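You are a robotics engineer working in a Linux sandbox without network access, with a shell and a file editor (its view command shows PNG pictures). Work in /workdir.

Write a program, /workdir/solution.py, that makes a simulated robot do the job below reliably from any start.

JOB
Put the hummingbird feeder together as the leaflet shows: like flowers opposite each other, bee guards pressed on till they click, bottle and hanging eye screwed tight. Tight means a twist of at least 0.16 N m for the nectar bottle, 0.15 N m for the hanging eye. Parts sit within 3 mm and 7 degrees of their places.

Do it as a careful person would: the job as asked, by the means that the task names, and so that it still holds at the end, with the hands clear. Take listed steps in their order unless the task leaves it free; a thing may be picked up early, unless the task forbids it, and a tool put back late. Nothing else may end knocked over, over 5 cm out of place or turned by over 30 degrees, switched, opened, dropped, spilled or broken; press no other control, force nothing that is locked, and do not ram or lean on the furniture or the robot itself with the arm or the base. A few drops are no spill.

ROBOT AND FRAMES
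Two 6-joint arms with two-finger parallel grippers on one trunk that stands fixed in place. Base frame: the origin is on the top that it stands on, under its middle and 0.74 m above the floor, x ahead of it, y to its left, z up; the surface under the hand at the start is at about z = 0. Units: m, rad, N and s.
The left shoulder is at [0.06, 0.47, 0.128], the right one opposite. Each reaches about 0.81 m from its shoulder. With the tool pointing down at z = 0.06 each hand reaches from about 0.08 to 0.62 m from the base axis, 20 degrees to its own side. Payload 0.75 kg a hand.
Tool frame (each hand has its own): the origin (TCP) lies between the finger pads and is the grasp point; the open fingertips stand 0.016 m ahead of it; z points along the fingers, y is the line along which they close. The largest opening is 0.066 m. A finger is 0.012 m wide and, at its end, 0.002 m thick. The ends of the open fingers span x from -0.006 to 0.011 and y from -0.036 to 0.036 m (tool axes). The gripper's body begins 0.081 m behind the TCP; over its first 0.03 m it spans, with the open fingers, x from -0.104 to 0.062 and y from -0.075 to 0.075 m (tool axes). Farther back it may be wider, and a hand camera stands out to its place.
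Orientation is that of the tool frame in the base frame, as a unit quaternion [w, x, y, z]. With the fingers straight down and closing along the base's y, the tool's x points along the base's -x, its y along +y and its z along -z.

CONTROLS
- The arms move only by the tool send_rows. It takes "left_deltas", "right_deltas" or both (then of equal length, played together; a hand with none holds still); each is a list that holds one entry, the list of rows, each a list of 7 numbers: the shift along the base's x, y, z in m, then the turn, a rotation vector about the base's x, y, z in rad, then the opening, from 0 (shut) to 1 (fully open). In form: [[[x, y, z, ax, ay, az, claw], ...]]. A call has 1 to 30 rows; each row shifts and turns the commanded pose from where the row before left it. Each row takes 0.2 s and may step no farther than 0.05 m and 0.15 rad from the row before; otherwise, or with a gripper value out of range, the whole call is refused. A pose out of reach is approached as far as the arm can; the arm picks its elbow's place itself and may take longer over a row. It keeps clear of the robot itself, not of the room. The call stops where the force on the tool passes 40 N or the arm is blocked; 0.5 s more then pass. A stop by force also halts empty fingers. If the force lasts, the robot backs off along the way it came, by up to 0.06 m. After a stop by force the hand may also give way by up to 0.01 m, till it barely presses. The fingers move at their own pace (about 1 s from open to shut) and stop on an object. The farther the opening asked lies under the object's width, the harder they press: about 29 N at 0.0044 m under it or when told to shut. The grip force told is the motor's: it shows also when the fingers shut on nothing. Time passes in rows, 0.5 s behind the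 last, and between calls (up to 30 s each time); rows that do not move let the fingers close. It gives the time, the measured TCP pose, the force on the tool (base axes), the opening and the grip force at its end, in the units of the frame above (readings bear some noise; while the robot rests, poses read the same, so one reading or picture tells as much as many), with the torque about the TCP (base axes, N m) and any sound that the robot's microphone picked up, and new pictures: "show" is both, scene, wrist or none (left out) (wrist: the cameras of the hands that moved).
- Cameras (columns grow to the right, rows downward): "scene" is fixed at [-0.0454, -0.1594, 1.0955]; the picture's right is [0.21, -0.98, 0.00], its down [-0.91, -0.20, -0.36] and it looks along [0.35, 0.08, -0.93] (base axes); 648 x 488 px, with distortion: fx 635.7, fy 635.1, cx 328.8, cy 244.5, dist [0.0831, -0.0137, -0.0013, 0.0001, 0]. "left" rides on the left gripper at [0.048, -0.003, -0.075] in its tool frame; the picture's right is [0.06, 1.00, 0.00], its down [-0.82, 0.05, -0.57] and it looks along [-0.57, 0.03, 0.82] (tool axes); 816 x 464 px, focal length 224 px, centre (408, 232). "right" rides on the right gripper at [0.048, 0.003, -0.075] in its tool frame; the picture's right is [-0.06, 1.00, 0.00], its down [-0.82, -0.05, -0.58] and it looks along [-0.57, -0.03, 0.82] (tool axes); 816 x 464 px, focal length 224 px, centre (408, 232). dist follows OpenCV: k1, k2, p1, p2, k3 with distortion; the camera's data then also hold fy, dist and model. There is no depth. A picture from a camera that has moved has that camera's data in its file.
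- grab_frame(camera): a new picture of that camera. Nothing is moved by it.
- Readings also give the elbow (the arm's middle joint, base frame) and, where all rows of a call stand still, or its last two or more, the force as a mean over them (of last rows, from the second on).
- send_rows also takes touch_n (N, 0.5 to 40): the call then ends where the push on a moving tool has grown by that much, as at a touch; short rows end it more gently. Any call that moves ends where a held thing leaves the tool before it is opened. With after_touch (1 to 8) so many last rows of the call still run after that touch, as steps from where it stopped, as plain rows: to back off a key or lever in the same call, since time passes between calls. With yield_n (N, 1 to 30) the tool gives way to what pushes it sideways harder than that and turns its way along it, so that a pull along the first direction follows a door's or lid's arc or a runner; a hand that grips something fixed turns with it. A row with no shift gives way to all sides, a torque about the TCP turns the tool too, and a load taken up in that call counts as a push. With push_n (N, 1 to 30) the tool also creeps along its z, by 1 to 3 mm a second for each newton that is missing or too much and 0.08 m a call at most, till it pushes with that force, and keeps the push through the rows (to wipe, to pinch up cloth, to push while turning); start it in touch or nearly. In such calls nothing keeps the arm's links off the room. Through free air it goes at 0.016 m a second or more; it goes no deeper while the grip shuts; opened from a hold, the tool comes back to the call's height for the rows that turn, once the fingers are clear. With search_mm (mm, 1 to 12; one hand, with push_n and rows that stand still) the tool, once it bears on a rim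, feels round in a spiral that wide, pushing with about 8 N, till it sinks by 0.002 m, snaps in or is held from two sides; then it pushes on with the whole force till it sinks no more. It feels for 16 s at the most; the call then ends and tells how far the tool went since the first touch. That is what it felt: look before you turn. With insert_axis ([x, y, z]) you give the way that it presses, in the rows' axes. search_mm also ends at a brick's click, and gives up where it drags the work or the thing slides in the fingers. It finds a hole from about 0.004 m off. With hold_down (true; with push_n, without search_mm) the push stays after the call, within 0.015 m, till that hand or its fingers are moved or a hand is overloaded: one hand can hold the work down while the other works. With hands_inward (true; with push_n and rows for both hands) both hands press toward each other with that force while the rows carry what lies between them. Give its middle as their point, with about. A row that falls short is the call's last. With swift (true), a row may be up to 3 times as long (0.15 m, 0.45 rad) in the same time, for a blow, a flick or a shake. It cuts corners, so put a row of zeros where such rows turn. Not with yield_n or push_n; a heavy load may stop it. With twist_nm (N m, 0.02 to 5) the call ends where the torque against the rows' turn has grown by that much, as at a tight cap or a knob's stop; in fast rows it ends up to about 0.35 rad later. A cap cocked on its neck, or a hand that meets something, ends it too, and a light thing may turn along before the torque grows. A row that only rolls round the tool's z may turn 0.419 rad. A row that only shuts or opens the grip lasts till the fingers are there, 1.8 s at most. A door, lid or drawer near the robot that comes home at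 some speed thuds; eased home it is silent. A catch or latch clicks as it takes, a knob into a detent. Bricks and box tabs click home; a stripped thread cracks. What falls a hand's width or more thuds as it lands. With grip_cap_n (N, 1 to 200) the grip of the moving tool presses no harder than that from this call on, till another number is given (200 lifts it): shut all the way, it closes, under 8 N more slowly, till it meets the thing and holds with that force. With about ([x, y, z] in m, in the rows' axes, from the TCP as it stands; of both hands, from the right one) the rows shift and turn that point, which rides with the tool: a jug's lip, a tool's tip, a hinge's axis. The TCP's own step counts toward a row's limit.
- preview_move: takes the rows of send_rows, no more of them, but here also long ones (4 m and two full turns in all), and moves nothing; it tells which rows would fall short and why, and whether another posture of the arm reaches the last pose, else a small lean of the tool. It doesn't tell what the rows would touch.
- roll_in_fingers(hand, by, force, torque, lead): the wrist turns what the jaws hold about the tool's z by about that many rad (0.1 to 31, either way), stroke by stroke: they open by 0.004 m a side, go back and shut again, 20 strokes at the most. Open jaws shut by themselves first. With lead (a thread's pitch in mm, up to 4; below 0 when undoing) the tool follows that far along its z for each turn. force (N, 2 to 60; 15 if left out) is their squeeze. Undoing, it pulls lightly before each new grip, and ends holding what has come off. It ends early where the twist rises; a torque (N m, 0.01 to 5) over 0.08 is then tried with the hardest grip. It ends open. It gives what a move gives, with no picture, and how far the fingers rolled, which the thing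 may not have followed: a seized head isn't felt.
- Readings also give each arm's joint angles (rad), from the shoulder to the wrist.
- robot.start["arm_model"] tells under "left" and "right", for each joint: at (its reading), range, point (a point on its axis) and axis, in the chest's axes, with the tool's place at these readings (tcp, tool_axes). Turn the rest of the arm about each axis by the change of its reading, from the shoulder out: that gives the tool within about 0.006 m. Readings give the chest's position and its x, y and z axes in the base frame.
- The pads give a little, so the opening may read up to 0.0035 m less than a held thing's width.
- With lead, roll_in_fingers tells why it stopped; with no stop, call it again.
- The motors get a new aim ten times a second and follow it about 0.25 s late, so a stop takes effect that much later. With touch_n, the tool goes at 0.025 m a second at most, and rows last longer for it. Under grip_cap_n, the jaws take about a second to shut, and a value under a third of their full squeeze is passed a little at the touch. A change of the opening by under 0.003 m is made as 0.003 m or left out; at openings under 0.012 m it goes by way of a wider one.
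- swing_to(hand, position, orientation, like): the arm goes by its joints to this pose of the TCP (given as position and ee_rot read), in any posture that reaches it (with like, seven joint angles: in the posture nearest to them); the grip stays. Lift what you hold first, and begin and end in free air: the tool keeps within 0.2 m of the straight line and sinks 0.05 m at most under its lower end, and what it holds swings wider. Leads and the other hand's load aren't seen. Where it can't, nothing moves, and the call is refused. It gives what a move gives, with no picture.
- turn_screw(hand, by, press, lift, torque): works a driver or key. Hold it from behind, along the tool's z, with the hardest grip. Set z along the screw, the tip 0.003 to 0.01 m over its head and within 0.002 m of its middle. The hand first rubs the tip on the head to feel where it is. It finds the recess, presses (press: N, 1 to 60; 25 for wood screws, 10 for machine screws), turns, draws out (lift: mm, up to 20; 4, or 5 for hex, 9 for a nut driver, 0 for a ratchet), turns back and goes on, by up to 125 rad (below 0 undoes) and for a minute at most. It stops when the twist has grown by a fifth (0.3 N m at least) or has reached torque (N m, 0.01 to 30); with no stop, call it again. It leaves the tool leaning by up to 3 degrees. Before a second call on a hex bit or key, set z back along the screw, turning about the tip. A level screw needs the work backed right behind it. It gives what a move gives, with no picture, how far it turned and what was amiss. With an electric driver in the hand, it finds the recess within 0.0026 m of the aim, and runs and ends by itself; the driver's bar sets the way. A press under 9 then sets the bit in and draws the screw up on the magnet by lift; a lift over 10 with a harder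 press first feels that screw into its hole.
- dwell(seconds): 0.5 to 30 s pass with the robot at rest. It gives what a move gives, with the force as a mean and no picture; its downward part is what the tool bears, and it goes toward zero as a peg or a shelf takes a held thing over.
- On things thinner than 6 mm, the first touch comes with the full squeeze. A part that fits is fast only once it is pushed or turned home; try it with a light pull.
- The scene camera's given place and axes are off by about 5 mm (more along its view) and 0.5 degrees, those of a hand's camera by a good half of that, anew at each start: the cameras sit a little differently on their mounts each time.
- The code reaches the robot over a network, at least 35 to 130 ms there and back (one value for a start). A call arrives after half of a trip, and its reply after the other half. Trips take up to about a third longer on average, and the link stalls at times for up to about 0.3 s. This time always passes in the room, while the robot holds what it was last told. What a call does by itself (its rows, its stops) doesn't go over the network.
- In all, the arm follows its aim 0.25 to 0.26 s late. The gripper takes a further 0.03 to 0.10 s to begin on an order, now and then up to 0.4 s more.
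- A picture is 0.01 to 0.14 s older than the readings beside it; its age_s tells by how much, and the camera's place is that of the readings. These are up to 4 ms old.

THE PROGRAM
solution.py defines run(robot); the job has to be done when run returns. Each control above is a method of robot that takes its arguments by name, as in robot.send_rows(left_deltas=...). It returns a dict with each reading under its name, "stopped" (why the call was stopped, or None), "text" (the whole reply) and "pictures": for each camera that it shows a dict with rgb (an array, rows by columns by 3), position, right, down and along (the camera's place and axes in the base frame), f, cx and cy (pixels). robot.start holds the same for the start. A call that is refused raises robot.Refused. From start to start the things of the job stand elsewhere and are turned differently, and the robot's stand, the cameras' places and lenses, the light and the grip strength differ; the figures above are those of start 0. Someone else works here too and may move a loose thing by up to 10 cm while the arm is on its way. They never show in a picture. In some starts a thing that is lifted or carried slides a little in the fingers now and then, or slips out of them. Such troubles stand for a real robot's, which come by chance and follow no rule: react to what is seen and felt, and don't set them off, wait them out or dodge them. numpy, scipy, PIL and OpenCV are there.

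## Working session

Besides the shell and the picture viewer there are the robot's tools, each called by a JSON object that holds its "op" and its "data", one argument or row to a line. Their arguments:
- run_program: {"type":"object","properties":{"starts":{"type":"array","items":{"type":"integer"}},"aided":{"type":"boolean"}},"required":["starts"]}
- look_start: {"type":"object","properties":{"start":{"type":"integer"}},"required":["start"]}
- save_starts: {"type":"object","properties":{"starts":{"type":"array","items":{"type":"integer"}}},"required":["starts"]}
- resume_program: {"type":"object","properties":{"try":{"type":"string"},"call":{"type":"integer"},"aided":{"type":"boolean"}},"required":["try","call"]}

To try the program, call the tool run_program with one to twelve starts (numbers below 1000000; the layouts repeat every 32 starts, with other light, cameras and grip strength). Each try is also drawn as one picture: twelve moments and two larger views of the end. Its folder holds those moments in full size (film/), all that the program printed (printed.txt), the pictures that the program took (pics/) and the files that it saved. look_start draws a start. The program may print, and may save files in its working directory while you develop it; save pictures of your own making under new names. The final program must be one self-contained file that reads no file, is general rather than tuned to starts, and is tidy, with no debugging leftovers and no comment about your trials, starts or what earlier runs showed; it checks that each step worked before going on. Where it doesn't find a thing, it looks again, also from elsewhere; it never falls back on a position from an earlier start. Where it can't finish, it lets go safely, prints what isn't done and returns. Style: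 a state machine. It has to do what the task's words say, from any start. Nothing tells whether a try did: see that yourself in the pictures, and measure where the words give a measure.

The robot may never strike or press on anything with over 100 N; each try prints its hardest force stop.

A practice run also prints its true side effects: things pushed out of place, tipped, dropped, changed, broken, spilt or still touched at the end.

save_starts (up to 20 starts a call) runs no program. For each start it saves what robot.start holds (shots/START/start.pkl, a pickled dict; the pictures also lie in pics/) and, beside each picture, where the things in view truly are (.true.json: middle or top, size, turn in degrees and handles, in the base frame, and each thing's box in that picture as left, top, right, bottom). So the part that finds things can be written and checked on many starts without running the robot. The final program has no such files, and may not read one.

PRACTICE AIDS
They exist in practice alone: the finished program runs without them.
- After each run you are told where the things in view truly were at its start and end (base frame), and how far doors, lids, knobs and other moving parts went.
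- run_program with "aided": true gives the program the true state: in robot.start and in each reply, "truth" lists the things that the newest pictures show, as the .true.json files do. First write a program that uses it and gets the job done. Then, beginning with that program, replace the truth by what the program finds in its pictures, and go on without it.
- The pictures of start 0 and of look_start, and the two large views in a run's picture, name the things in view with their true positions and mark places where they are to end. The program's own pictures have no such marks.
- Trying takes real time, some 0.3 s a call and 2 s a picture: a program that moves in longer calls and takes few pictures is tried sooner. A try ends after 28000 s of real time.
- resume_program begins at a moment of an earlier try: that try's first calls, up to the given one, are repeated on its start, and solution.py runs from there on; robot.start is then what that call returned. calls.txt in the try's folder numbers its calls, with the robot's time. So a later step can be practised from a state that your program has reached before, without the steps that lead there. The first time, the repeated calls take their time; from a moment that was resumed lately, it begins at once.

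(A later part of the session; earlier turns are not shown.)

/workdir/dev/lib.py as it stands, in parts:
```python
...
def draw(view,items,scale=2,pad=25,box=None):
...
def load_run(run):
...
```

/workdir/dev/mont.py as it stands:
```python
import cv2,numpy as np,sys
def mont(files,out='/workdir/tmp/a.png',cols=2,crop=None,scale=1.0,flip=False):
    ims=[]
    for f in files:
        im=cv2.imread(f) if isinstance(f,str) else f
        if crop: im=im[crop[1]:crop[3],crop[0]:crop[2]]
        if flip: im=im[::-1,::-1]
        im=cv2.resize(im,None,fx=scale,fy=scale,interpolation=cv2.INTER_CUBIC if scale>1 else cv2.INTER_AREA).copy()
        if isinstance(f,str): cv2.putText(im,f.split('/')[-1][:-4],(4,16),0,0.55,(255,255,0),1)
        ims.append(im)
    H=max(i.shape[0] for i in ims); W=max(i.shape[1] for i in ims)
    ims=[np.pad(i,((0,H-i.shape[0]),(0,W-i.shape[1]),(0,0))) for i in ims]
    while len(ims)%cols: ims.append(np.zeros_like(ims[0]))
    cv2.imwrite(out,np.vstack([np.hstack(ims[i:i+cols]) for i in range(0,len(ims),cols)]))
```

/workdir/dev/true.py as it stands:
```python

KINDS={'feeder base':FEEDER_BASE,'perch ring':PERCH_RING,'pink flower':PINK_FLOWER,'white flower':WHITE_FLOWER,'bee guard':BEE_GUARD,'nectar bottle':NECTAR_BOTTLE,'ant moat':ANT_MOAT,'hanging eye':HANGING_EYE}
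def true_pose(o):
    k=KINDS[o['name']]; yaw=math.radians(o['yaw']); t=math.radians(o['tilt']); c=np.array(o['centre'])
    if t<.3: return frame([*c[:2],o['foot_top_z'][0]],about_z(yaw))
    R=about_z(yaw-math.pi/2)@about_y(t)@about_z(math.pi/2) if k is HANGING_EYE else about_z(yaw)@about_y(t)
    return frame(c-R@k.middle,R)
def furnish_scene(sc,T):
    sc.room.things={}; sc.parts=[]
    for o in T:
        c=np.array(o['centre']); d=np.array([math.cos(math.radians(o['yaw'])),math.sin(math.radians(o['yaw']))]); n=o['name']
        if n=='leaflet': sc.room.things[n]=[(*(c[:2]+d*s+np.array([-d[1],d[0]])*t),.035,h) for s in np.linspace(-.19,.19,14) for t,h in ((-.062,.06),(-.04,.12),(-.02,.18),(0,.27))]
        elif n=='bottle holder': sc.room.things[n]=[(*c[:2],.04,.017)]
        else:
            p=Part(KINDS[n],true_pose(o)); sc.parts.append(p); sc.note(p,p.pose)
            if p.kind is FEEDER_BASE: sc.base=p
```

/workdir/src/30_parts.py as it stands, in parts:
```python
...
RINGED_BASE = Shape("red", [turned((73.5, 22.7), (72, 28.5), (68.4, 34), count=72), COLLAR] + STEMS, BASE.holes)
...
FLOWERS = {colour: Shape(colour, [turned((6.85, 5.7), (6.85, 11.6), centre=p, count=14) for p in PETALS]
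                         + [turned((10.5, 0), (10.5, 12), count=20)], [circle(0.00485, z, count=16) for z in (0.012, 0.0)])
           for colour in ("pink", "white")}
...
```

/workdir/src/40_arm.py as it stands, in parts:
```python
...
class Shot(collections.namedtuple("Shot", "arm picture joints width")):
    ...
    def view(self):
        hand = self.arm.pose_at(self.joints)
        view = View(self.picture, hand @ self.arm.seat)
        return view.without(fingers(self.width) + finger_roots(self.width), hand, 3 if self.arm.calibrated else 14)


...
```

```bash
cd /workdir && cat src/40_arm.py; cat dev/fl.py dev/lib.py dev/aid.py dev/build.sh dev/ed.py
```

```text
# -------------------------------------------------------------------- arms

UPPER_ARM, UPPER_BEND = math.hypot(0.05955, 0.3), math.atan2(0.05955, 0.3)
FOREARM, WRIST_TO_TCP = 0.3, 0.1997
STIFFNESS = np.array([43.0, 265.0, 227.0, 10.0, 37.0, 10.4])
WRIST = np.vstack([circle(0.04, z, count=6) for z in (-0.17, -0.23)])
UNDER_FOREARM = np.array([[0.035, y, -z] for y in (-0.035, 0.035) for z in np.arange(0.05, 0.26, 0.04)])
SHOULDER = np.eye(6)[1]


class Trouble(Exception):
    """A step did not come out as it should."""


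class Surprise(Exception):
    """A part has been seen to lie otherwise than a move was planned for."""


class Arm:
    """One arm: kinematics, the commanded joints, and moves that allow for the joints' friction."""

    def __init__(self, link, room, side):
        self.link, self.room, self.side = link, room, side
        self.load = np.zeros((0, 3))
        model = link.reply["arm_model"][side]
        self.sense = math.copysign(1.0, model["axis"][0][2])
        self.shoulder = np.array(model["point"][1]) + link.reply["chest position"]
        self.limits = np.delete(np.array(model["range"]), 2, axis=0) + [0.11, -0.11]
        self.home = frame([0.25, math.copysign(0.42, self.shoulder[1]), 0.25], hand_axes(0.0))
        self.zero, self.calibrated = np.zeros(6), False
        picture = link.reply["pictures"][side]
        axes = Rotation.from_matrix(np.array([picture["right"], picture["down"], picture["along"]]).T).as_matrix()
        self.seat = inverse(self.read_pose) @ frame(picture["position"], axes)
        self.aim, self.adrift = self.joints, True
        self.opening = FULL_OPENING
        self.lead = np.array([[-3, -29, -16, -4, -14, -4], [3, 11, 2, 4, -2, 4]]) / 1000

    def reading(self, name):
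        return np.array(self.link.reply[f"{self.side}_{name}"])

    @property
    def read_pose(self):
        w, x, y, z = self.reading("ee_rot")
        return frame(self.reading("position"), Rotation.from_quat([x, y, z, w]).as_matrix())

    @property
    def joints(self):
        rough = np.delete(self.reading("joint angles"), 2)
        fine = self.backward(self.read_pose, rough)
        return fine if fine is not None and np.abs(fine - rough).max() < 0.02 else rough

    @property
    def pose(self):
        return self.pose_at(self.joints)

    @property
    def width(self):
        return float(self.reading("gripper_width"))

    def distance(self, place):
        return norm(place[:2] - self.shoulder[:2])

    def pose_at(self, q):
        return self.forward(q + self.zero)

    def joints_for(self, pose):
        q = self.backward(pose)
        return None if q is None else q - self.zero

    def forward(self, q):
        upper, fore = q[1] + UPPER_BEND, q[1] + q[2]
        waist = about_z(self.sense * q[0])
        wrist = self.shoulder + waist @ [UPPER_ARM * math.sin(upper) + FOREARM * math.sin(fore), 0,
                                         UPPER_ARM * math.cos(upper) + FOREARM * math.cos(fore)]
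        axes = waist @ about_y(fore) @ about_z(self.sense * q[3]) @ about_y(q[4]) @ about_z(self.sense * q[5])
        return frame(wrist + WRIST_TO_TCP * axes[:, 2], axes)

    def backward(self, pose, near=None):
        """The joints for a pose, limits aside; the wrist is bent the way that it is in near."""
        wrist = pose[:3, 3] - WRIST_TO_TCP * pose[:3, 2] - self.shoulder
        span = norm(wrist)
        if not 0.05 < span < UPPER_ARM + FOREARM - 0.001:
            return None
        waist, slope = heading(wrist), math.atan2(norm(wrist[:2]), wrist[2])
        upper = slope - math.acos((UPPER_ARM ** 2 + span ** 2 - FOREARM ** 2) / (2 * UPPER_ARM * span))
        fore = slope + math.acos((FOREARM ** 2 + span ** 2 - UPPER_ARM ** 2) / (2 * FOREARM * span))
        rest = (about_z(waist) @ about_y(fore)).T @ pose[:3, :3]
        way = -1 if near is not None and near[4] < 0 else 1
        return np.array([self.sense * waist, upper - UPPER_BEND, fore - upper + UPPER_BEND,
                         self.sense * math.atan2(way * rest[1, 2], way * rest[0, 2]),
                         way * math.acos(min(1.0, max(-1.0, rest[2, 2]))),
                         self.sense * math.atan2(way * rest[2, 1], -way * rest[2, 0])])

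    def ease(self, pose):
        """How far (rad) a pose is from the joints' ends and from a straight elbow or wrist."""
        q = self.joints_for(pose)
        return -1.0 if q is None else self.ease_of(q)

    def ease_of(self, q):
        return min((q - self.limits[:, 0]).min(), (self.limits[:, 1] - q).min(),
                   q[2] - 0.4, q[4] - 0.2, 2.85 - q[2])

    def solve(self, pose):
        q = self.joints_for(pose)
        if q is None or (q < self.limits[:, 0]).any() or (q > self.limits[:, 1]).any():
            raise Trouble(f"the {self.side} arm cannot reach {pose[:3, 3].round(3)}")
        return q

    def row(self, start, end):
        a, b = self.forward(start), self.forward(end)
        return [*map(float, b[:3, 3] - a[:3, 3]), *map(float, turn_of(b[:3, :3] @ a[:3, :3].T)),
                self.opening / FULL_OPENING]

    def send(self, aims, free=True, **options):
        """Plays the commanded joints in order; gives why it stopped, or None."""
        for first in range(0, len(aims), 30):
            part, before = aims[first:first + 30], self.joints
            rows = [self.row(a, b) for a, b in zip([self.aim] + part, part)]
            reply = self.link.call("send_rows", **{f"{self.side}_deltas": [rows]}, **options)
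            stopped = reply["stopped"] or ("out of reach" if "out of reach" in reply["text"] else None)
            if stopped or "push_n" in options:
                self.aim, self.adrift = self.joints, True
                return stopped
            self.aim = part[-1]
        if free and len(part) > 1:
            last = part[-1] - part[-2]
            for j in np.flatnonzero((np.abs(last) > 0.0015) & (np.abs(self.joints - before) > 0.008) | (np.abs(last) > 0.02)):
                self.learn_lead(j, last[j], 0.6)
        return None

    def learn_lead(self, joint, way, gain):
        """Notes how far the command runs ahead of a joint that has just moved this way."""
        miss = np.clip(self.aim[joint] - self.joints[joint] - self.lead[int(way > 0), joint], -0.02, 0.02)
        self.lead[int(way > 0), joint] += gain * miss
        self.lead[int(way <= 0), joint] += 0.4 * gain * miss

    def led(self, goal, way):
        return goal + np.where(way > 0, self.lead[1], self.lead[0])

    def anchor(self):
        """After a stop the commanded pose is only roughly known; a swing to where the hand is makes it known again."""
        if self.adrift:
            aim, self.adrift = self.joints + self.lead.mean(axis=0), False
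            pose = self.forward(aim)
            x, y, z, w = Rotation.from_matrix(pose[:3, :3]).as_quat().tolist()
            with contextlib.suppress(Trouble):
                self.link.call("swing_to", hand=self.side, position=pose[:3, 3].tolist(), orientation=[w, x, y, z],
                               like=np.insert(aim, 2, 0.0).tolist())
                self.aim = aim

    def steps(self, start, end, step):
        for count in range(1, 200):
            path = [start + (end - start) * k / count for k in range(count + 1)]
            rows = [self.row(a, b) for a, b in zip(path, path[1:])]
            if (np.abs(end - start).max() / count < 0.14
                    and all(norm(r[:3]) <= step and norm(r[3:6]) <= 0.14 for r in rows)):
                return path[1:]

    def body(self, pose):
        """Points on the hand without its fingers, on the wrist and under the forearm."""
        q = self.backward(pose)
        forearm = frame(pose[:3, 3] - WRIST_TO_TCP * pose[:3, 2], None if q is None else about_z(self.sense * q[0]) @ about_y(q[1] + q[2]))
        return np.vstack([carry(pose, np.vstack([BODY, WRIST])), carry(forearm, UNDER_FOREARM)])

    def outline(self, pose):
        """Points on the arm, its fingers and its load."""
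        return np.vstack([self.body(pose), carry(pose, np.vstack(mirrored(FINGER, self.opening) + [self.load]))])

    def detours(self, start, goal):
        """Lists of joint waypoints between two postures, the more direct ones first."""
        def lifted(q, height, homeward):
            pose = self.pose_at(q)
            result = self.joints_for(shifted(pose, UP * height + homeward * unit((self.home - pose)[:3, 3] * [1, 1, 0])))
            return q - [0, 2 * height, 0, 0, 0, 0] if result is None or self.ease_of(result) < 0 else result

        yield []
        for detour in [(0.03, 0), (0.06, 0), (0.1, 0), (0.04, 0.06), (0.15, 0), (0.08, 0.12), (0.22, 0), (0.16, 0.16)]:
            first, last = lifted(start, *detour), lifted(goal, *detour)
            yield from ([first], [last], [first, last])
        chance = np.random.default_rng(0)
        for _ in range(150):
            first, last = (lifted(end, chance.uniform(0.02, 0.12), 0.0) for end in (start, goal))
            via = first + chance.uniform() * (last - first) + chance.normal(0, [0.25, 0.3, 0.3, 0, 0.2, 0.5]) - [0, 0.25, 0, 0, 0, 0]
            if self.ease_of(via) > 0:
                yield [first, via, last]

    def route(self, goal):
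        """Joint waypoints to the goal that keep clear of things, as direct as may be."""
        def gap(q):
            return self.room.gap(self.outline(self.pose_at(q)))

        start = self.joints
        ends, best = (gap(start), gap(goal)), (-1.0, [goal])
        for vias in self.detours(start, goal):
            path = [start] + vias + [goal]
            samples = np.vstack([np.linspace(a, b, 3 + int(np.abs(b - a).max() / 0.06)) for a, b in zip(path, path[1:])])
            slack = min(gap(q) - min(0.03, *(end - 0.002 + 0.05 * norm(q - at) for end, at in zip(ends, (start, goal))))
                        for q in samples)
            if slack >= 0:
                return path[1:]
            best = max(best, (slack, path[1:]), key=lambda option: option[0])
        if best[0] < -0.02:
            raise Trouble(f"the {self.side} arm has no free way")
        return best[1]

    def through(self, waypoints, step=0.04):
        aims = [self.aim]
        for q in waypoints:
            aims += self.steps(aims[-1], q, step)
        return aims[1:]

    def must(self, aims, **options):
        stopped = self.send(aims, **options)
        if stopped:
            raise Trouble(f"the {self.side} arm was stopped: {stopped}")

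    def travel(self, pose):
        """Goes through free air to the pose."""
        self.anchor()
        *vias, goal = self.route(self.solve(pose))
        self.must(self.through(vias + [self.led(goal, goal - (vias[-1] if vias else self.joints))]))

    def line(self, pose, step):
        """The commanded joints for a straight way from here to the pose."""
        start, now = self.pose, self.joints
        shift, twist = pose[:3, 3] - start[:3, 3], turn_of(pose[:3, :3] @ start[:3, :3].T)
        count = 1 + int(max(norm(shift) / step, norm(twist) / 0.1))
        path = [now] + [self.solve(frame(start[:3, 3] + shift * k / count, turn(twist * k / count) @ start[:3, :3]))
                        for k in range(1, count + 1)]
        moving, slack = np.ptp(path, axis=0) > 0.002, now + self.lead.mean(axis=0)
        aims = [self.led(now, path[1] - now)] + [self.led(b, b - a) for a, b in zip(path, path[1:])]
        return self.through([np.where(moving, aim, slack) for aim in aims])

    def glide(self, pose, step=0.006):
        self.must(self.line(pose, step))

    def drops(self, q):
        """How far the tool sinks for each joint's turn (m per rad)."""
        return np.array([(self.forward(q) - self.forward(q + 1e-6 * step))[2, 3] / 1e-6 for step in np.eye(6)])

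    def descend(self, pose, step, slack=0.001, give=0.007):
        """Goes straight down to the pose; where the tool is held up, the command ends about give beyond it."""
        self.must(self.line(pose, step), free=False)
        for extra in np.arange(0.0, give, 0.002):
            if not slack < self.pose[2, 3] - pose[2, 3] < give - extra:
                break
            nudge = SHOULDER * 0.001 / self.drops(self.joints)[1]
            self.must([self.aim + nudge, self.aim + 2 * nudge], free=False)

    def settle(self, pose, within=0.0007, tries=6, back=UP * 0.012, point=(0, 0, 0)):
        """Backs off and comes up to the pose again, each joint from the same side, till a point in the hand lands there."""
        goal = self.solve(pose)
        run = goal - self.solve(shifted(pose, back))
        way = np.where(run < -0.001, -1.0, 1.0)
        run = way * np.maximum(np.abs(run), 0.012)
        for attempt in range(tries):
            aims = [self.led(goal - run, -way)] * 2 + [self.led(goal - run * k / 5, way) for k in range(5, -1, -1)]
            self.must(self.through(aims), free=False)
            for j in range(6):
                self.learn_lead(j, way[j], 0.5 if attempt else 0.9)
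            miss = carry(self.pose, point) - carry(pose, point)
            along = miss @ unit(back)
            if norm(miss - along * unit(back)) < within and abs(along) < 0.002:
                break

    def bearing(self, q, push):
        """The command that leaves the joints at q while the tool presses down with this force."""
        aim = q + self.lead.mean(axis=0) + push * self.drops(q) / STIFFNESS
        return aim + SHOULDER * (self.lead[1] - self.lead[0]) / 2 * (push > 0)

    def bear(self, q, push, **options):
        return self.send(self.through([self.bearing(q, push)]), free=False, **options)

    def grip(self, opening, force=None):
        self.opening = min(max(opening, 0.0), FULL_OPENING)
        self.must([self.aim], **({"grip_cap_n": force} if force else {}))

    def shoot(self):
        picture = self.link.call("grab_frame", camera=self.side)["pictures"][self.side]
        return Shot(self, picture, self.joints, self.width)

    def look(self):
        return self.shoot().view()


class Shot(collections.namedtuple("Shot", "arm picture joints width")):
    """A picture with the readings that place it once the arm is calibrated."""

    def view(self):
        hand = self.arm.pose_at(self.joints)
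        view = View(self.picture, hand @ self.arm.seat)
        return view.without(fingers(self.width) + finger_roots(self.width), hand, 3 if self.arm.calibrated else 14)


class Link:
    """Keeps the robot's newest readings, and counts the clicks that it hears."""

    def __init__(self, robot):
        self.robot, self.reply, self.clicks = robot, dict(robot.start), 0

    def call(self, name, **arguments):
        try:
            reply = getattr(self.robot, name)(**arguments)
        except self.robot.Refused as refusal:
            raise Trouble(f"{name} was refused: {refusal}") from refusal
        self.reply.update(reply)
        self.clicks += any(line.startswith("heard") and ("snap" in line or "click" in line) for line in reply["text"].splitlines())
        return reply
# estimated vs true flower-spout offset at the last look before each descent
from lib import *
rows=[]
for r in sorted(glob.glob('/workdir/runs/02[2-5]_*')):
    run=r.split('/')[-1]; d=pickle.load(open(r+'/rec.pkl','rb')); L=open(r+'/log.txt').read().split('\n'); sc=Scene(FakeRobot(0))
    for a in sc.arms:
        if a.side in d['CAL']: a.zero,a.seat=d['CAL'][a.side]
    take=None
    for i,l in enumerate(L):
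        if ' TAKE ' in l: take=l
        if take and 'flower' in take and ' 55. ]' in take and 'slipped ' in l and 'TROUBLE' not in l:
            dn=[x for x in L[:i] if '   down' in x][-1]; n=max(k for k in d['SHOTS'] if k<int(dn.split()[0][1:])); s=d['SHOTS'][n]
            F=[f for f in d['FITS'] if f[0]==n]; fl=[f for f in F if f[1] in('pink','white')]; b=[f for f in F if f[1]=='red']
            if not fl or not b or not s['truth']: continue
            fl=fl[0]; b=b[-1]; H=sc.right.pose_at(s['q'])
            tb=[o for o in s['truth'] if o['name']=='feeder base'][0]; tf=max([o for o in s['truth'] if 'flower' in o['name']],key=lambda o:o['centre'][2])
            TB=on_table(*tb['centre'][:2],math.radians(tb['yaw'])); ts=min((carry(TB,p+UP*.055) for p in SPOUTS),key=lambda p:norm(p-tf['centre']))
            es=min((carry(b[3],p+UP*.055) for p in SPOUTS),key=lambda p:norm(p-fl[3][:3,3]))
            true=np.array(tf['centre'])-UP*.006-ts; est=fl[3][:3,3]-es; Y=about_z(heading(H[:3,0]))
            e=(true-est)@Y*1000; ok='  in ' in L[i+1]
            rows.append((fl[1],ok,*e,fl[4],b[4])); 
            if not ok or norm(e[:2])>1.4: print(run,n,fl[1],'ok' if ok else 'MISS','err',e.round(1),'agree %.2f %.2f'%(fl[4],b[4]),'tilt',tf['tilt'],dn[dn.index('['):])
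print(tf)
for c in('pink','white'):
    E=np.array([r[2:] for r in rows if r[0]==c]); print(c,len(E),'miss',sum(not r[1] for r in rows if r[0]==c),E.mean(0).round(2),E.std(0).round(2))
import glob,pickle,json,sys
sys.path.insert(0,'/workdir/dev')
from mont import mont
for _f in sorted(glob.glob('/workdir/src/[0-8]*.py')): exec(compile(open(_f).read(),_f,'exec'))
np.set_printoptions(precision=4, suppress=True, linewidth=200)
from scipy.optimize import least_squares
def campose(p): return frame(p['position'],Rotation.from_matrix(np.array([p['right'],p['down'],p['along']]).T).as_matrix())
def toolpose(r,h):
    w,x,y,z=r[h+'_ee_rot']; return frame(r[h+'_position'],Rotation.from_quat([x,y,z,w]).as_matrix())
def draw(view,items,scale=2,pad=25,box=None):
    im=cv2.resize(np.clip(view.rgb,0,255).astype(np.uint8)[:,:,::-1],None,fx=scale,fy=scale,interpolation=cv2.INTER_CUBIC); U=[]
    for shape,pose in items:
        P,n,r=view.contour(shape,pose); u=view.project(carry(pose,P)); U.append(u)
        for w in u: cv2.circle(im,tuple(np.round((w+.5)*scale*8-4).astype(int)),5,(255,255,0),-1,cv2.LINE_AA,3)
    U=np.vstack(U)
    if box is None:
        if not len(U): return im[:50,:50]
        box=np.r_[np.maximum(U.min(0)-pad,0),U.max(0)+pad]
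    b=(np.array(box)*scale).astype(int); return im[b[1]:b[3],b[0]:b[2]]
def sq(im,n=380):
    s=n/max(im.shape[:2]); return cv2.resize(im,None,fx=s,fy=s,interpolation=cv2.INTER_AREA if s<1 else cv2.INTER_CUBIC)
def refine_shape(make,s0,free,views,poses,doubt,reaches=(4,3,2,2),sig=3.0):
    """views with poses; optimise shape params (mm). Correspondences by nearest model vertex pairs."""
    s=dict(s0)
    for reach in reaches:
        sh=make(s); H=np.zeros((len(free),)*2); g=np.zeros(len(free))
        for i,v in enumerate(views):
            f=fit(v,sh,poses[i],doubt,(reach,2)); poses[i]=f.pose
            if not f.good(0.4): continue
            P,n,r=v.contour(sh,f.pose); u=v.project(carry(f.pose,P)); o,ok=v.edges(sh.colour,u,n,r,reach)
            P,n,u,o=P[ok],n[ok],u[ok],o[ok]
            allv=np.vstack(list(sh.solids)+list(sh.holes)); k=np.argmin(((P[:,None]-allv[None])**2).sum(-1),1)
            J=[]
            for nm in free:
                s2=make(dict(s,**{nm:s[nm]+0.01})); d=(np.vstack(list(s2.solids)+list(s2.holes))-allv)[k]
                J.append(np.sum((v.project(carry(f.pose,P+d))-u)*n,1)/0.01)
            mv=[np.broadcast_to(a,P.shape) for a in np.eye(3)]+[np.cross(a,P) for a in np.eye(3)]
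            Jp=np.stack([np.sum((v.project(carry(f.pose,P+1e-5*m))-u)*n,1)/1e-5 for m in mv],1); J=np.stack(J,1)
            w=1/(1+(o/(reach/2))**2)**2
            A=np.linalg.inv(Jp.T@(Jp*w[:,None])+np.diag(1/np.square(doubt))); Bm=J.T@(Jp*w[:,None])
            H+=J.T@(J*w[:,None])-Bm@A@Bm.T; g+=J.T@(w*o)-Bm@A@(Jp.T@(w*o))
        d=np.linalg.solve(H+np.eye(len(free))/sig**2,g+np.array([s0[n]-s[n] for n in free])/sig**2)
        for nm,x in zip(free,d): s[nm]+=x
    sd=np.sqrt(np.diag(np.linalg.inv(H+np.eye(len(free))/sig**2)))
    print({n:'%.2f+-%.2f'%(s[n],e) for n,e in zip(free,sd)})
    return s
exec(open('/workdir/dev/true.py').read())
class FakeRobot:
    def __init__(s,k): s.start=pickle.load(open(f'/workdir/shots/{k}/start.pkl','rb'))
def true_things(k):
    T=[]
    for c in ('scene','left','right'):
        for o in json.load(open(f'/workdir/shots/{k}/pics/000_{c}.true.json'))['things']:
            if not any(p['name']==o['name'] and p['centre']==o['centre'] for p in T): T.append(o)
    return T
def offline(k):
    sc=Scene(FakeRobot(k)); furnish_scene(sc,true_things(k)); return sc,Handling(sc)
from PIL import Image
def load_run(run):
    k=int(run.split('start')[1])%32; d=pickle.load(open(f'/workdir/runs/{run}/rec.pkl','rb')); sc=Scene(FakeRobot(k))
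    for a in sc.arms:
        if a.side in d['CAL']: a.zero,a.seat=d['CAL'][a.side]; a.calibrated=True
    names=sorted((f for f in glob.glob(f'/workdir/runs/{run}/pics/*.png') if not f.split('/')[-1].startswith('000')),key=lambda f:int(f.split('/')[-1].split('_')[0]))
    files=dict(zip(sorted(d['SHOTS']),names)); assert len(names)==len(d['SHOTS']),(len(names),len(d['SHOTS']))
    def shot(n):
        s=d['SHOTS'][n]; return Shot(sc.left if s['side']=='left' else sc.right,dict(rgb=np.array(Image.open(files[n]).convert('RGB')),f=s['f'],cx=s['cx'],cy=s['cy']),s['q'],s['w'])
    return sc,d,shot

import pickle,time,traceback
np.set_printoptions(precision=4, suppress=True, linewidth=200)
LOG=open('log.txt','w'); TXT=open('texts.txt','w'); NCALL=[0]; LINK=[None]; SHOW=[0]; REC=[]; FITS=[]; SHOTS={}
def log(*a): print('#%d'%NCALL[0],*a,file=LOG); LOG.flush()
def mm(v): return (np.asarray(v)*1000).round(1)
NAMES={v:k for k,v in KINDS.items()}
def tp(part,near=None):
    near=part.place if near is None else near
    O=[o for o in LINK[0].reply.get('truth') or [] if o['name']==NAMES[part.kind]]
    if not O: return None
    o=min(O,key=lambda o:norm(np.array(o['centre'][:2])-near[:2])); return 'T(%d %d z%d yaw%d tilt%d)'%(*np.round(np.array(o['centre'][:2])*1000),round(o['foot_top_z'][0]*1000),o['yaw'],o['tilt'])
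def hook(cls,name,before=None,after=None):
    f=getattr(cls,name)
    def g(*a,**k):
        if before: before(*a,**k)
        r=f(*a,**k)
        if after: after(r,*a,**k)
        return r
    setattr(cls,name,g)
def _called(r,self,name,**k):
    NCALL[0]+=1; LINK[0]=self
    extra=[l for l in r['text'].split('\n') if not l.startswith(('left_','left j','right_','right j','chest','t:','stops so far'))] if name!='grab_frame' else []
    side=k.get('hand') or k.get('camera') or ('left' if 'left_deltas' in k else 'right')
    print(f'#{NCALL[0]}',name,{a:(b if 'deltas' not in a else len(b[0])) for a,b in k.items() if a not in('position','orientation','like')},*[self.reply[side+'_'+n] for n in('position','wrist_force','ft_torque','gripper_width','grip_force')],extra,file=TXT); TXT.flush()
    if extra: log('   !',' | '.join(extra)[:230])
hook(Link,'call',after=_called)
hook(Arm,'send',after=lambda r,s,aims,free=True,**o:REC.append(dict(n=NCALL[0],side=s.side,aim=s.aim,q=s.joints,f=s.reading('wrist_force'),m=s.reading('ft_torque'),adrift=s.adrift,free=free,pose=s.pose,lead=s.lead.copy())))
def show(view,items,name):
    im=cv2.resize(np.clip(view.rgb,0,255).astype(np.uint8)[:,:,::-1],None,fx=2,fy=2,interpolation=cv2.INTER_CUBIC)
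    for shape,pose in items:
        P,n,r=view.contour(shape,pose)
        for w in view.project(carry(pose,P)): cv2.circle(im,tuple(np.round((w+.5)*16-4).astype(int)),6,(255,255,0),-1,cv2.LINE_AA,3)
    cv2.imwrite(f'o{NCALL[0]:04d}_{name}.jpg',im[:700,300:1332])
_fit=fit
def fit(view,shape,guess,*a,**k):
    f=_fit(view,shape,guess,*a,**k)
    if SHOW[0]:
        FITS.append((NCALL[0],shape.colour,guess,f.pose,f.agreement))
        name={id(SPOUT):'spout',id(STUD):'stud',id(CAP):'cap',id(BASE):'base',id(RINGED_BASE):'base'}.get(id(shape),shape.colour)
        show(view,[(shape,f.pose)],name); log('     fit',name,'%.2f/%d'%(f.agreement,f.points),mm(f.pose[:3,3]-guess[:3,3]),np.degrees(turn_of(f.pose[:3,:3]@guess[:3,:3].T)).round(1))
    return f
_fh=fit_holes
def fit_holes(view,shape,guess,reach):
    f=_fh(view,shape,guess,reach); name='spout' if shape is SPOUT else 'sieve'
    if SHOW[0]: FITS.append((NCALL[0],shape.colour,guess,f.pose,f.agreement)); show(view,[(SPOUT if shape is SPOUT else GUARD,f.pose)],name); log('     fit',name,'%.2f/%d'%(f.agreement,f.points),mm(f.pose[:3,3]-guess[:3,3]))
    return f
def _quiet(*a,**k): SHOW[0]=0
def _surveyed(r,sc,views):
    SHOW[0]=1; log('survey',' '.join('%s(%d %d%s)'%(p.kind.name[:3],*p.place*1000,'' if p.upright else ' lying') for p in [sc.base]+sc.parts if p.seat is None))
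hook(Scene,'survey',_quiet,_surveyed)
hook(Calibration,'solve',after=lambda r,c:c.tips and log('calibrated',c.arm.side,len(c.sightings),'agree %d cost %.0f'%(r.agreeing,r.cost),mm(c.errors)))
hook(Scene,'calibrate_both',after=lambda r,sc:log('base',mm(sc.base.place),round(math.degrees(heading(sc.base.pose[:3,0]))),tp(sc.base),[mm(a.zero[0]) for a in sc.arms]))
hook(Handling,'take',lambda h,m:log('TAKE',m.part.kind.name,m.arm.side,'score %.1f'%m.score,mm(m.part.place),'->',mm(m.goal[:3,3]),'tilts',*[round(math.degrees(angle_between((p@m.grasp)[:3,2],-UP))) for p in (m.part.pose,m.goal)]),
     lambda r,h,m:log('  held',mm(m.held[:3,3]-inverse(m.grasp)[:3,3]),'w',m.arm.width,m.arm.reading('grip_force'),tp(m.part)))
hook(Handling,'let_go',lambda h,m,*p:log('  let go',mm((m.arm.pose@m.held)[:3,3]),m.arm.reading('wrist_force')))
hook(Scene,'sight',after=lambda r,sc,a,p:log('  seen',mm(p.place),tp(p)))
hook(Arm,'settle',lambda a,p,*x,**k:setattr(a,'n0',NCALL[0]),lambda r,a,p,*x,**k:log('    settled',NCALL[0]-a.n0,mm((a.pose-p)[:3,3])))
hook(Mounting,'insert',after=lambda r,s,m,*a,**k:log('  in',mm((m.arm.pose@m.held)[:3,3]-r),m.arm.reading('wrist_force')))
hook(Mounting,'release',after=lambda r,s,m,*a:log('  ON',m.part.kind.name,tp(m.part),tp(s.base)))
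hook(Arm,'descend',lambda a,h,*x:setattr(a,'p0',(NCALL[0],a.pose,a.joints)),lambda r,a,h,*x:log('    down',NCALL[0]-a.p0[0],mm((a.pose-a.p0[1])[:3,3]),'short',mm((a.pose-h)[2,3]),a.reading('wrist_force')[2]))
hook(Handling,'slipped',lambda h,m:setattr(m,'h0',m.held),lambda r,h,m:log('    slipped',r,mm((m.held-m.h0)[:3,3]),round(math.degrees(angle_between(m.held[:3,2],m.h0[:3,2])))))
hook(Arm,'bear',after=lambda r,a,q,push,**k:log('    bear',push,mm(a.pose[:3,3]),'roll %.2f lag %.3f'%(a.joints[5],q[5]-a.joints[5]),a.reading('wrist_force'),a.reading('ft_torque')[2],a.width))
hook(Surprise,'__init__',lambda t,*a:log('SURPRISE'))
hook(Trouble,'__init__',lambda t,*a:log('TROUBLE',*a))
ARMS={}
def _shot(r,a): ARMS[a.side]=a; SHOTS[NCALL[0]]=dict(side=a.side,q=r.joints,w=r.width,truth=a.link.reply.get('truth'),**{k:r.picture[k] for k in('f','cx','cy')})
hook(Arm,'shoot',after=_shot)
_run=run
def run(robot):
    try: (EXPERIMENT if 'EXPERIMENT' in globals() else _run)(robot)
    except Exception: log(traceback.format_exc()); print('CRASH')
    finally: pickle.dump(dict(REC=REC,FITS=FITS,SHOTS=SHOTS,CAL={k:(a.zero,a.seat) for k,a in ARMS.items()}),open('rec.pkl','wb')); log('end',time.process_time())
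#!/bin/bash
cd /workdir; cat src/[0-8]*.py dev/true.py dev/aid.py dev/$1.py > solution.py; python3 -c "import ast;ast.parse(open('solution.py').read())"
def sub(f,a,b,n=1):
    f='/workdir/'+f; s=open(f).read(); assert a in s,(f,a); open(f,'w').write(s.replace(a,b,n))
def between(f,a,b,new):
    f='/workdir/'+f; s=open(f).read(); i=s.index(a); j=s.index(b,i) if b else len(s); open(f,'w').write(s[:i]+new+s[j:])
```

```bash
cd /workdir && cat src/45_finding.py | sed -n 1,215p; cat dev/g.py; ls runs | tail -30; cd dev; export OMP_NUM_THREADS=1; python3 fl.py
```

```text
# ------------------------------------------------------------------ finding

TABLE_X, TABLE_Y = (-0.07, 0.68), (-0.57, 0.57)
ON_TABLE = [0.01, 0.01, 0.001, 0.005, 0.005, 0.2]
HIGH_UP = [0.01, 0.01, 0.005, 0.005, 0.005, 0.2]
WIDE = (16, 10, 6, 4, 3, 2)
SPINS = every(240)


def table_grid(step, z):
    return np.stack(np.meshgrid(np.arange(*TABLE_X, step), np.arange(*TABLE_Y, step), [z], indexing="ij"), -1)[:, :, 0]


def spread(points, count):
    """So many of the points, as far apart as may be."""
    chosen, apart = [0], np.linalg.norm(points - points[0], axis=1)
    while len(chosen) < min(count, len(points)):
        chosen.append(int(np.argmax(apart)))
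        apart = np.minimum(apart, np.linalg.norm(points - points[chosen[-1]], axis=1))
    return chosen


class Pattern:
    """Points that show a part's colour when it rests in one way, and points around it that do not."""

    def __init__(self, kind, axes, yaws, step, solids=None, lift=0.0):
        self.pose = shifted(kind.resting(np.zeros(2), axes), UP * lift)
        self.kind, self.yaws, self.step, self.colour = kind, yaws, step * MM, kind.shape_at(self.pose).colour
        solids = [carry(self.pose, solid) for solid in solids or kind.shape_at(self.pose).solids]
        inside = np.vstack([solid.mean(axis=0) * (1 - share) + solid * share for solid in solids for share in (0.45, 0.8)])
        self.inside = inside[spread(inside, 40)]
        plan = np.zeros((300, 300), np.uint8)
        for solid in solids:
            cv2.fillConvexPoly(plan, cv2.convexHull(np.round(solid[:, 1::-1] / MM + 150).astype(np.int32)), 1)
        away = cv2.distanceTransform(1 - plan, cv2.DIST_L2, 5) - 4 - 0.25 * np.ptp(inside[:, 2]) / MM
        around = (np.argwhere((away > 0) & (away < 2)) - 150) * MM
        self.around = np.c_[around, np.full(len(around), inside[:, 2].mean())][spread(around, 32)]

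    def proposals(self, view, count=5):
        """The poses at which the picture best matches the pattern."""
        like = likeness(self.colour, view.rgb)
        anchor = self.inside[np.argmin(np.linalg.norm(self.inside - self.inside.mean(axis=0), axis=1))]
        cells = table_grid(self.step, anchor[2]).reshape(-1, 3)
        values, seen = view.read(like, cells)
        cells = cells[seen & (values > 0.4)]
        cells = cells[::1 + len(cells) * len(self.yaws) // 40000]
        if not len(cells):
            return []
        places = np.array([cells - about_z(yaw) @ anchor for yaw in self.yaws])
        scores = 0.0
        for sign, points in ((1, self.inside), (-1, self.around)):
            values, seen = view.read(like, places[:, :, None] + np.array([points @ about_z(yaw).T for yaw in self.yaws])[:, None])
            scores = scores + sign * np.sum(values * seen, axis=-1) / (seen.sum(axis=-1) + 1.0) - 9.0 * (seen.mean(axis=-1) < 0.4)
        poses = []
        while len(poses) < count and scores.max() > 0.35:
            k, cell = np.unravel_index(np.argmax(scores), scores.shape)
            poses.append(on_table(*places[k, cell, :2], self.yaws[k]) @ self.pose)
            scores[np.linalg.norm(places - places[k, cell], axis=-1) < 1.5 * self.kind.radius] = 0
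        return poses


UPRIGHT, LYING, ON_SHOULDER, UPSIDE_DOWN = np.eye(3), about_y(math.pi / 2), about_y(2.33), np.diag([1.0, -1.0, -1.0])
HOLDER_FLOOR = 0.005
BASE_PATTERN = Pattern(FEEDER_BASE, UPRIGHT, [0.0], 5, BASE.solids[:2])
PATTERNS = [Pattern(PERCH_RING, UPRIGHT, every(32), 4),
            Pattern(NECTAR_BOTTLE, LYING, every(24) / 2, 6, GLASS[1:]),
            Pattern(NECTAR_BOTTLE, UPRIGHT, [0.0], 3, CAP.solids[:1], HOLDER_FLOOR),
            Pattern(ANT_MOAT, UPRIGHT, [0.0], 3),
            Pattern(PINK_FLOWER, UPRIGHT, every(5) / 5, 2),
            Pattern(WHITE_FLOWER, UPRIGHT, every(5) / 5, 2),
            Pattern(BEE_GUARD, UPRIGHT, [0.0], 2),
            Pattern(HANGING_EYE, about_y(math.radians(104)) @ about_z(math.pi / 2), every(24), 2),
            Pattern(HANGING_EYE, UPRIGHT, every(12) / 2, 2)]


def around_axis(view, image, pose, points):
    """An image's mean at points of a part, for every turn of SPINS about its axis, and whether all were seen."""
    values, seen = view.read(image, carry(pose, np.array([points @ about_z(spin).T for spin in SPINS])))
    return np.sum(values * seen, axis=1) / np.maximum(seen.sum(axis=1), 1), seen.all(axis=1)


def spun_to_spouts(view, pose, riders):
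    """The base's pose, turned as little as has the spouts' bores and the parts on them where the picture does."""
    light, scores = np.log(view.rgb.max(axis=-1) + 15), 0.15 * np.cos(SPINS)
    for spout in SPOUTS:
        (bore, seen), (rim, whole) = (around_axis(view, light, pose, circle(r, SPOUT_TOP, spout, 8)) for r in (0.0006, 0.003))
        scores += np.clip(rim - bore, -0.1, 0.6) * seen * whole
    for rider in riders:
        like, (*_, z, radius) = likeness(rider.shape.colour, view.rgb), rider.kind.discs[1]
        inside, outside = (around_axis(view, like, pose, carry(rider.seat, circle(radius * size, z)))[0] for size in (0.8, 1.2))
        scores += 2 * (inside - outside)
    return pose @ frame(axes=about_z(SPINS[np.argmax(scores)]))


def spun_to_spokes(view, pose):
    spokes = np.vstack([circle(radius, 0.004, count=8) for radius in (0.084, 0.087, 0.09)])
    scores = around_axis(view, 1 - likeness("wood", view.rgb), pose, spokes)[0]
    return pose @ frame(axes=about_z(wrap(SPINS[np.argmax(scores)], math.pi / 4)))


def fit_holes(view, shape, guess, reach):
    """Shifts a small part across its axis till its holes lie on dark spots; a lone one must be ringed by its colour."""
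    light, like = np.log(view.rgb.max(axis=-1) + 15), likeness(shape.colour, view.rgb)
    rims, steps = np.array(shape.holes), np.arange(-reach, reach, 0.0002)
    shifts, middles = np.stack(np.meshgrid(steps, steps, [0.0]), -1).reshape(-1, 1, 3), rims.mean(axis=1, keepdims=True)
    lone, best = len(rims) == 1, (NEVER, None)
    for spin in [0.0] if lone else every(6) / len(rims):
        rings = [(middles + (rims - middles) * size).reshape(-1, 3) @ about_z(spin) for size in (0.55, 1.5)]
        inner, outer = (view.project(carry(guess, shifts + ring)) for ring in rings)
        darker = np.clip(view.sample(outer, light) - view.sample(inner, light), 0.0, 1.0) * ~view.marked(view.hidden, outer)
        tinted = (view.sample(outer, like) - view.sample(inner, like)) * lone
        scores = np.mean(np.sqrt(darker) * (0.5 + tinted), axis=1)
        k = np.argmax(scores)
        found = Fit(guess @ frame(shifts[k, 0]), np.mean((darker[k] > 0.12) & (tinted[k] > -0.05)), darker.shape[1])
        best = max(best, (scores[k], found), key=lambda option: option[0])
    return best[1]


def fit_resting(view, kind, guess):
    """Fits a part that rests on the table: its place and heading."""
    shape = kind.shape_at(guess)
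    found = fit(view, shape, guess, HIGH_UP if shape is CAP else ON_TABLE, WIDE)
    if kind is PERCH_RING:
        found = fit(view, RING, spun_to_spokes(view, found.pose), ON_TABLE, (4, 3, 2))
    spin = turn_of(found.pose[:3, :3] @ guess[:3, :3].T)[2]
    found.pose = frame([*found.pose[:2, 3], guess[2, 3]], about_z(spin) @ guess[:3, :3])
    return found


def fit_close(view, kind, guess):
    """Fits a part from close by, where it also shows whether a flower or a guard has fallen over."""
    def resting(axes):
        return fit_resting(view, kind, kind.resting(carry(guess, kind.middle), axes))

    def sieve_shows(found):
        return kind is BEE_GUARD and fit_holes(view, SIEVE, found.pose, 0.0015).good(0.6)

    first = fit_resting(view, kind, guess)
    if kind not in ON_SPOUTS or first.pose[2, 2] > 0.9 and sieve_shows(first):
        return first
    ways = [about_z(heading(first.pose[:3, 0])) @ way for way in (UPRIGHT, UPSIDE_DOWN)]
    ways += [about_z(yaw) @ way for way in (LYING, ON_SHOULDER) for yaw in every(12) if kind is BEE_GUARD]
    return max([first, *map(resting, ways)], key=lambda found: found.merit * (1 + 0.03 * (found is first) + sieve_shows(found)))


def sightings(view, kind):
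    """Fits of this kind of part wherever a picture seems to show one."""
    guesses = [pose for pattern in PATTERNS if pattern.kind is kind for pose in pattern.proposals(view)]
    guesses += [kind.resting(carry(pose, kind.middle), about_z(math.pi) @ pose[:3, :3])
                for pose in guesses if kind.shape_at(pose) is WHOLE_BOTTLE]
    return [found for found in (fit_resting(view, kind, guess) for guess in guesses) if found.good(0.4, 10)]


def support(views, part):
    """How far the pictures that should show a part bear it out, and the part as the best of them has it."""
    total, best = 0.0, (0.0, part.pose)
    for view in views:
        seen = view.read(view.hidden, carry(part.pose, part.kind.hull))[1].mean()
        if seen > 0.4:
            found = fit_resting(view, part.kind, part.pose)
            steep = unit(view.camera[:3, 3] - part.pose[:3, 3])[2]
            total += (found.agreement - 0.4) * seen * steep ** 2
            best = max(best, (found.agreement ** 2 * seen * steep, found.pose), key=lambda option: option[0])
    return total, Part(part.kind, best[1])


def find_parts(views, kind, count, room):
    """Up to so many parts of a kind that the pictures agree on."""
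    candidates, parts = [], []
    for found in sorted((found for view in views for found in sightings(view, kind)), key=lambda found: -found.merit):
        part = Part(kind, found.pose)
        if room.margin(part.place[None])[0] > min(kind.radius / 2, 0.012) and not any(
                norm(part.place - other.place) < 0.006 and part.pose[:3, 2] @ other.pose[:3, 2] > 0.9 for other in candidates):
            candidates.append(part)
    for score, part in sorted((support(views, part) for part in candidates[:8 * count + 12]), key=lambda option: -option[0]):
        if score > 0.1 and len(parts) < count and all(norm(part.place - other.place) > kind.radius + 0.01 for other in parts):
            parts.append(part)
    return parts


def mosaic(views, z, feature):
    """A feature of the pictures, seen from above at this height and averaged over them, and where any saw it."""
    grid = table_grid(2 * MM, z)
    readings = [view.read(feature(view.rgb), grid) for view in views]
    count = sum(seen.astype(float) for _, seen in readings)
    return grid, sum(values * seen for values, seen in readings) / np.maximum(count, 1), count > 0


def find_leaflet(views):
    """The middle of the leaflet's foot, with its x pointing behind it."""
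    grid, white, seen = mosaic(views, 0.0, lambda rgb: likeness("white", rgb))
    evidence, best = (white - 0.4) * seen, (NEVER, None)
    cells = np.stack(np.mgrid[-50:51, -135:136], axis=-1) * 2 * MM
    for yaw in np.radians(np.arange(-12, 13, 2)):
        behind, aside = np.moveaxis(cells @ about_z(yaw)[:2, :2], -1, 0)
        kernel = np.where((behind > 0) & (np.abs(aside) < 0.21), 1.0, -1.0) * (np.abs(behind) < 0.03) * (np.abs(aside) < 0.26)
        score = cv2.filter2D(evidence, -1, kernel, borderType=cv2.BORDER_CONSTANT)
        cell = np.unravel_index(np.argmax(score), score.shape)
        best = max(best, (score[cell], on_table(*grid[cell][:2], yaw)), key=lambda option: option[0])
    return best[1]


def find_holder(views):
    """The bottle holder shows as a light ring of the table's colour with shade inside and outside of it."""
    grid, light, seen = mosaic(views, 0.017, lambda rgb: np.log(rgb.max(axis=-1) + 15) * likeness("wood", rgb))
    light, score = np.where(seen, light, np.nan), 0.0
    for angle in every(32):
        inner, top, outer = (np.roll(light, np.round(-radius / 2 * about_z(angle)[:2, 0]).astype(int), axis=(0, 1))
                             for radius in (16, 23, 30))
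        score = score + np.nan_to_num(np.clip(top - np.maximum(inner, outer), -0.15, 0.15), nan=-0.02)
    return grid[np.unravel_index(np.argmax(score), score.shape)][:2]
# g.py run box scale cols n:name:idx ... raw picture crops with the recorded fits
from lib import *
run,box,sc_,cols=sys.argv[1],eval(sys.argv[2]),float(sys.argv[3]),int(sys.argv[4]); sc,d,shot=load_run(run); ims=[]
for n in map(int,sys.argv[5:]):
    v=shot(n).view(); im=np.clip(v.rgb,0,255).astype(np.uint8)[box[1]:box[3],box[0]:box[2],::-1]
    im=cv2.resize(im,None,fx=sc_,fy=sc_,interpolation=cv2.INTER_CUBIC if sc_>1 else cv2.INTER_AREA); cv2.putText(im,str(n),(3,16),0,.6,(255,255,0),2); ims.append(im)
mont(ims,cols=cols)
022_start49
022_start60
022_start67
022_start74
023_start32
023_start37
023_start42
023_start49
024_start1
024_start11
024_start12
024_start14
024_start2
024_start4
024_start5
024_start6
024_start8
024_start9
025_start1
025_start15
025_start16
025_start18
025_start19
025_start2
025_start20
025_start21
025_start23
025_start24
025_start25
025_start9
022_start32 127 white ok err [0.  1.9 1.5] agree 0.91 1.00 tilt 1 [ -0.7   0.2 -13.8] short -2.1 5.8
022_start32 244 pink ok err [-0.8 -1.9  1.2] agree 0.94 0.99 tilt 0 [ -0.3   0.3 -11.6] short 0.2 5.6
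022_start49 153 white ok err [-1.7 -0.7  1.4] agree 0.90 0.92 tilt 0 [ -0.2  -0.4 -10.8] short 0.3 5.5
022_start49 217 pink ok err [-1.5  0.5  0.1] agree 0.78 0.77 tilt 1 [ -0.9   0.3 -12.6] short -0.7 5.6
022_start60 135 white ok err [ 2.4 -0.1  3.3] agree 0.64 1.00 tilt 1 [  0.8  -1.1 -15.5] short -4.3 0.2
022_start60 180 white ok err [-0.2  1.7  1.4] agree 0.89 0.87 tilt 0 [ -1.1   0.2 -15.2] short -4.0 5.5
022_start67 147 white ok err [-0.1  1.8  0.7] agree 0.77 0.81 tilt 0 [ -0.4   0.  -12. ] short -0.2 4.9
022_start67 169 white ok err [-1.4 -0.7  1.3] agree 0.83 0.86 tilt 0 [ -0.3   0.2 -11.2] short -0.0 7.0
022_start74 165 pink ok err [-1.6 -0.1  1.2] agree 0.86 1.00 tilt 1 [ -1.    0.4 -13.2] short -2.1 5.8
023_start42 293 pink ok err [-1.7  0.6  0.4] agree 0.94 0.87 tilt 1 [  0.5   0.2 -11. ] short -0.4 6.8
024_start11 106 white ok err [ 1.4 -0.6  2.3] agree 0.73 0.99 tilt 0 [-0.2 -0.6 -8.9] short 0.7 4.7
024_start11 136 pink ok err [-1.6  0.   0.2] agree 0.92 0.99 tilt 0 [ 0.2 -0.9 -9.1] short 0.6 4.6
024_start11 164 white ok err [-0.8 -1.7  0.7] agree 0.93 1.00 tilt 0 [ -0.1  -0.5 -10.1] short 0.8 6.0
024_start11 202 pink ok err [-1.9 -1.4  0.6] agree 0.88 1.00 tilt 1 [ -0.4  -0.8 -10.1] short 0.1 5.7
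024_start12 177 white ok err [-1.4  0.4  1.3] agree 0.89 0.99 tilt 0 [  0.2   0.6 -10.9] short -0.4 5.0
024_start14 206 white ok err [-0.  -2.6  1.9] agree 0.69 0.60 tilt 1 [-0.3 -0.4 -7.1] short 0.1 6.2
024_start2 203 pink ok err [-0.7  1.5  1.1] agree 0.91 0.77 tilt 1 [ -0.8   0.3 -10.7] short -0.2 5.1
024_start2 227 white MISS err [ 1.  -1.3  3.8] agree 0.66 0.97 tilt 0 [  0.4  -0.  -11.3] short 0.6 9.2
024_start2 292 white MISS err [-0.3 -1.2  1.2] agree 0.93 0.98 tilt 0 [  2.   -1.  -11.4] short 0.8 7.3
024_start2 355 white ok err [ 0.7 -1.4  3.8] agree 0.64 0.99 tilt 1 [  0.9  -0.3 -14. ] short -2.6 5.1
024_start4 228 white MISS err [-0.2 -1.   1.9] agree 0.86 0.99 tilt 1 [-0.1  0.5 -7. ] short 3.4 6.9
024_start5 154 pink ok err [-1.9 -1.1 -0. ] agree 0.92 0.97 tilt 1 [ 0.3  1.1 -9.2] short 0.7 4.2
024_start5 201 white ok err [-2.2  1.1  0.8] agree 0.88 1.00 tilt 1 [ -0.    0.4 -10.4] short 0.5 5.1
024_start6 170 white ok err [-1.7 -1.5  1.6] agree 0.75 1.00 tilt 1 [  0.7  -0.1 -11.6] short -0.1 4.6
025_start1 194 pink ok err [-0.7  1.3  1.4] agree 0.89 0.98 tilt 0 [ -0.3  -0.3 -11. ] short -0.2 5.3
025_start1 238 pink ok err [-1.4  0.9  1.4] agree 0.91 0.93 tilt 0 [ -0.6  -0.7 -11.2] short 0.4 6.1
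025_start1 261 white ok err [1.5 0.4 4.1] agree 0.60 0.96 tilt 1 [ 0.5  1.9 -9.1] short 2.0 14.3
025_start15 120 white ok err [-0.5 -1.7  1.5] agree 0.86 0.99 tilt 0 [ -0.    0.4 -11.5] short -0.3 6.3
025_start16 192 pink ok err [-0.5  1.5  0.7] agree 0.93 0.97 tilt 0 [ -0.   -0.5 -11.9] short -0.2 5.9
025_start16 213 white ok err [-0.3 -1.4  1.6] agree 0.88 1.00 tilt 0 [ -0.3   0.5 -10.3] short 0.4 4.2
025_start18 148 pink ok err [ 0.  -1.8  2.6] agree 0.79 1.00 tilt 1 [ -0.3   1.2 -11.6] short -0.8 5.2
025_start18 218 white ok err [-1.6  0.5  1.4] agree 0.92 1.00 tilt 1 [  0.2   0.3 -10.7] short 0.7 5.9
025_start2 232 white ok err [1.8 0.7 2.6] agree 0.70 0.99 tilt 0 [ -0.4  -0.4 -12.2] short -1.2 3.9
025_start20 159 pink ok err [-0.9 -1.6  1.3] agree 0.94 1.00 tilt 1 [ -0.8   0.3 -11.8] short -0.5 6.2
025_start20 210 white MISS err [ 0.1 -1.7  0.9] agree 0.89 0.92 tilt 1 [ 2.2  0.3 -6.1] short 4.1 20.2
025_start20 225 white ok err [ 0.3 -1.5 -0. ] agree 0.83 0.93 tilt 9 [ -0.4   0.  -11.4] short 0.3 5.5
025_start21 237 white ok err [ 0.4 -1.4  1.3] agree 0.93 0.99 tilt 0 [-0.5 -0.2 -9.6] short 0.4 4.8
025_start23 156 pink ok err [-0.6  1.3  1.5] agree 0.90 0.96 tilt 1 [  0.8   0.2 -10.1] short 0.5 5.5
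025_start23 270 white MISS err [ 1.1 -0.7  2.5] agree 0.69 1.00 tilt 1 [ 0.1  0.9 -5.9] short 3.7 19.5
025_start23 326 pink MISS err [-0.6 -5.3 -5.3] agree 0.85 0.49 tilt 2 [ 1.   1.8 -3. ] short 9.3 20.7
025_start24 116 pink ok err [-1.1  1.1  0.7] agree 0.95 0.98 tilt 0 [ 0.1 -0.5 -9.5] short 0.3 5.8
025_start24 157 white MISS err [ 0.9 -3.2  4. ] agree 0.66 0.95 tilt 0 [ 0.6  2.  -7.5] short 3.3 13.4
025_start24 167 white ok err [ 0.1 -2.4  3.4] agree 0.66 0.95 tilt 1 [ 0.6  2.1 -8.4] short 2.2 19.5
025_start24 274 pink ok err [-1.2  0.9  1. ] agree 0.91 0.91 tilt 1 [ -0.3   0.6 -12.2] short 0.6 6.5
025_start9 136 white MISS err [ 0.7 -2.   0. ] agree 0.69 0.70 tilt 1 [ 0.1  1.  -5.5] short 5.5 19.7
025_start9 148 white MISS err [ 0.9 -1.6 -0.9] agree 0.68 0.70 tilt 1 [ 0.7  1.8 -3.4] short 7.7 19.6
025_start9 156 white MISS err [ 0.6 -2.  -1.3] agree 0.75 0.68 tilt 2 [ 0.8  2.2 -3.5] short 7.5 18.9
025_start9 164 white MISS err [ 0.7 -1.9 -0.6] agree 0.74 0.68 tilt 2 [ 1.   1.7 -5.8] short 5.4 19.5
025_start9 173 white MISS err [ 0.6 -2.6 -1.9] agree 0.79 0.66 tilt 3 [ 0.8  2.3 -2.4] short 8.7 19.9
025_start9 181 white ok err [ 1.4 -0.1  2.3] agree 0.76 1.00 tilt 3 [  0.2  -0.  -12. ] short -0.6 5.2
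025_start9 203 pink ok err [-1.4 -0.5  1.4] agree 0.93 0.99 tilt 1 [  0.5  -0.8 -12.4] short -2.9 1.0
{'name': 'white flower', 'centre': [0.178, -0.012, 0.068], 'size': [0.035, 0.036, 0.012], 'yaw': -173.0, 'tilt': 1, 'foot_top_z': [0.062, 0.075]}
pink 55 miss 1 [-0.55 -0.13  0.91  0.88  0.94] [0.71 1.12 1.01 0.07 0.09]
white 66 miss 11 [-0.01 -0.48  1.53  0.81  0.94] [0.92 1.09 1.11 0.11 0.1 ]
```

```bash
cd /workdir/dev; export OMP_NUM_THREADS=1; cat > fv.py <<'E'
# fv.py run:n ... crops around held flower with fits
from lib import *
ims=[];cache={}
for a in sys.argv[1:]:
    run,n=a.split(':'); n=int(n)
    if run not in cache: cache[run]=load_run(run)
    sc,d,shot=cache[run]; v=shot(n).view()
    F=[f for f in d['FITS'] if f[0]==n]; fl=[f for f in F if f[1] in('pink','white')]; b=[f for f in F if f[1]=='red']
    box=(290,90,530,290)
    im=draw(v,[(FLOWERS[fl[0][1]],fl[0][3]),(RINGED_BASE,b[-1][3])],3,box=box)
    cv2.putText(im,a,(3,16),0,.6,(255,255,0),2); ims.append(im)
mont(ims,cols=2)
E
python3 fv.py 025_start1:261 025_start24:157 025_start9:136 025_start20:210
```

```text
(no output)
```

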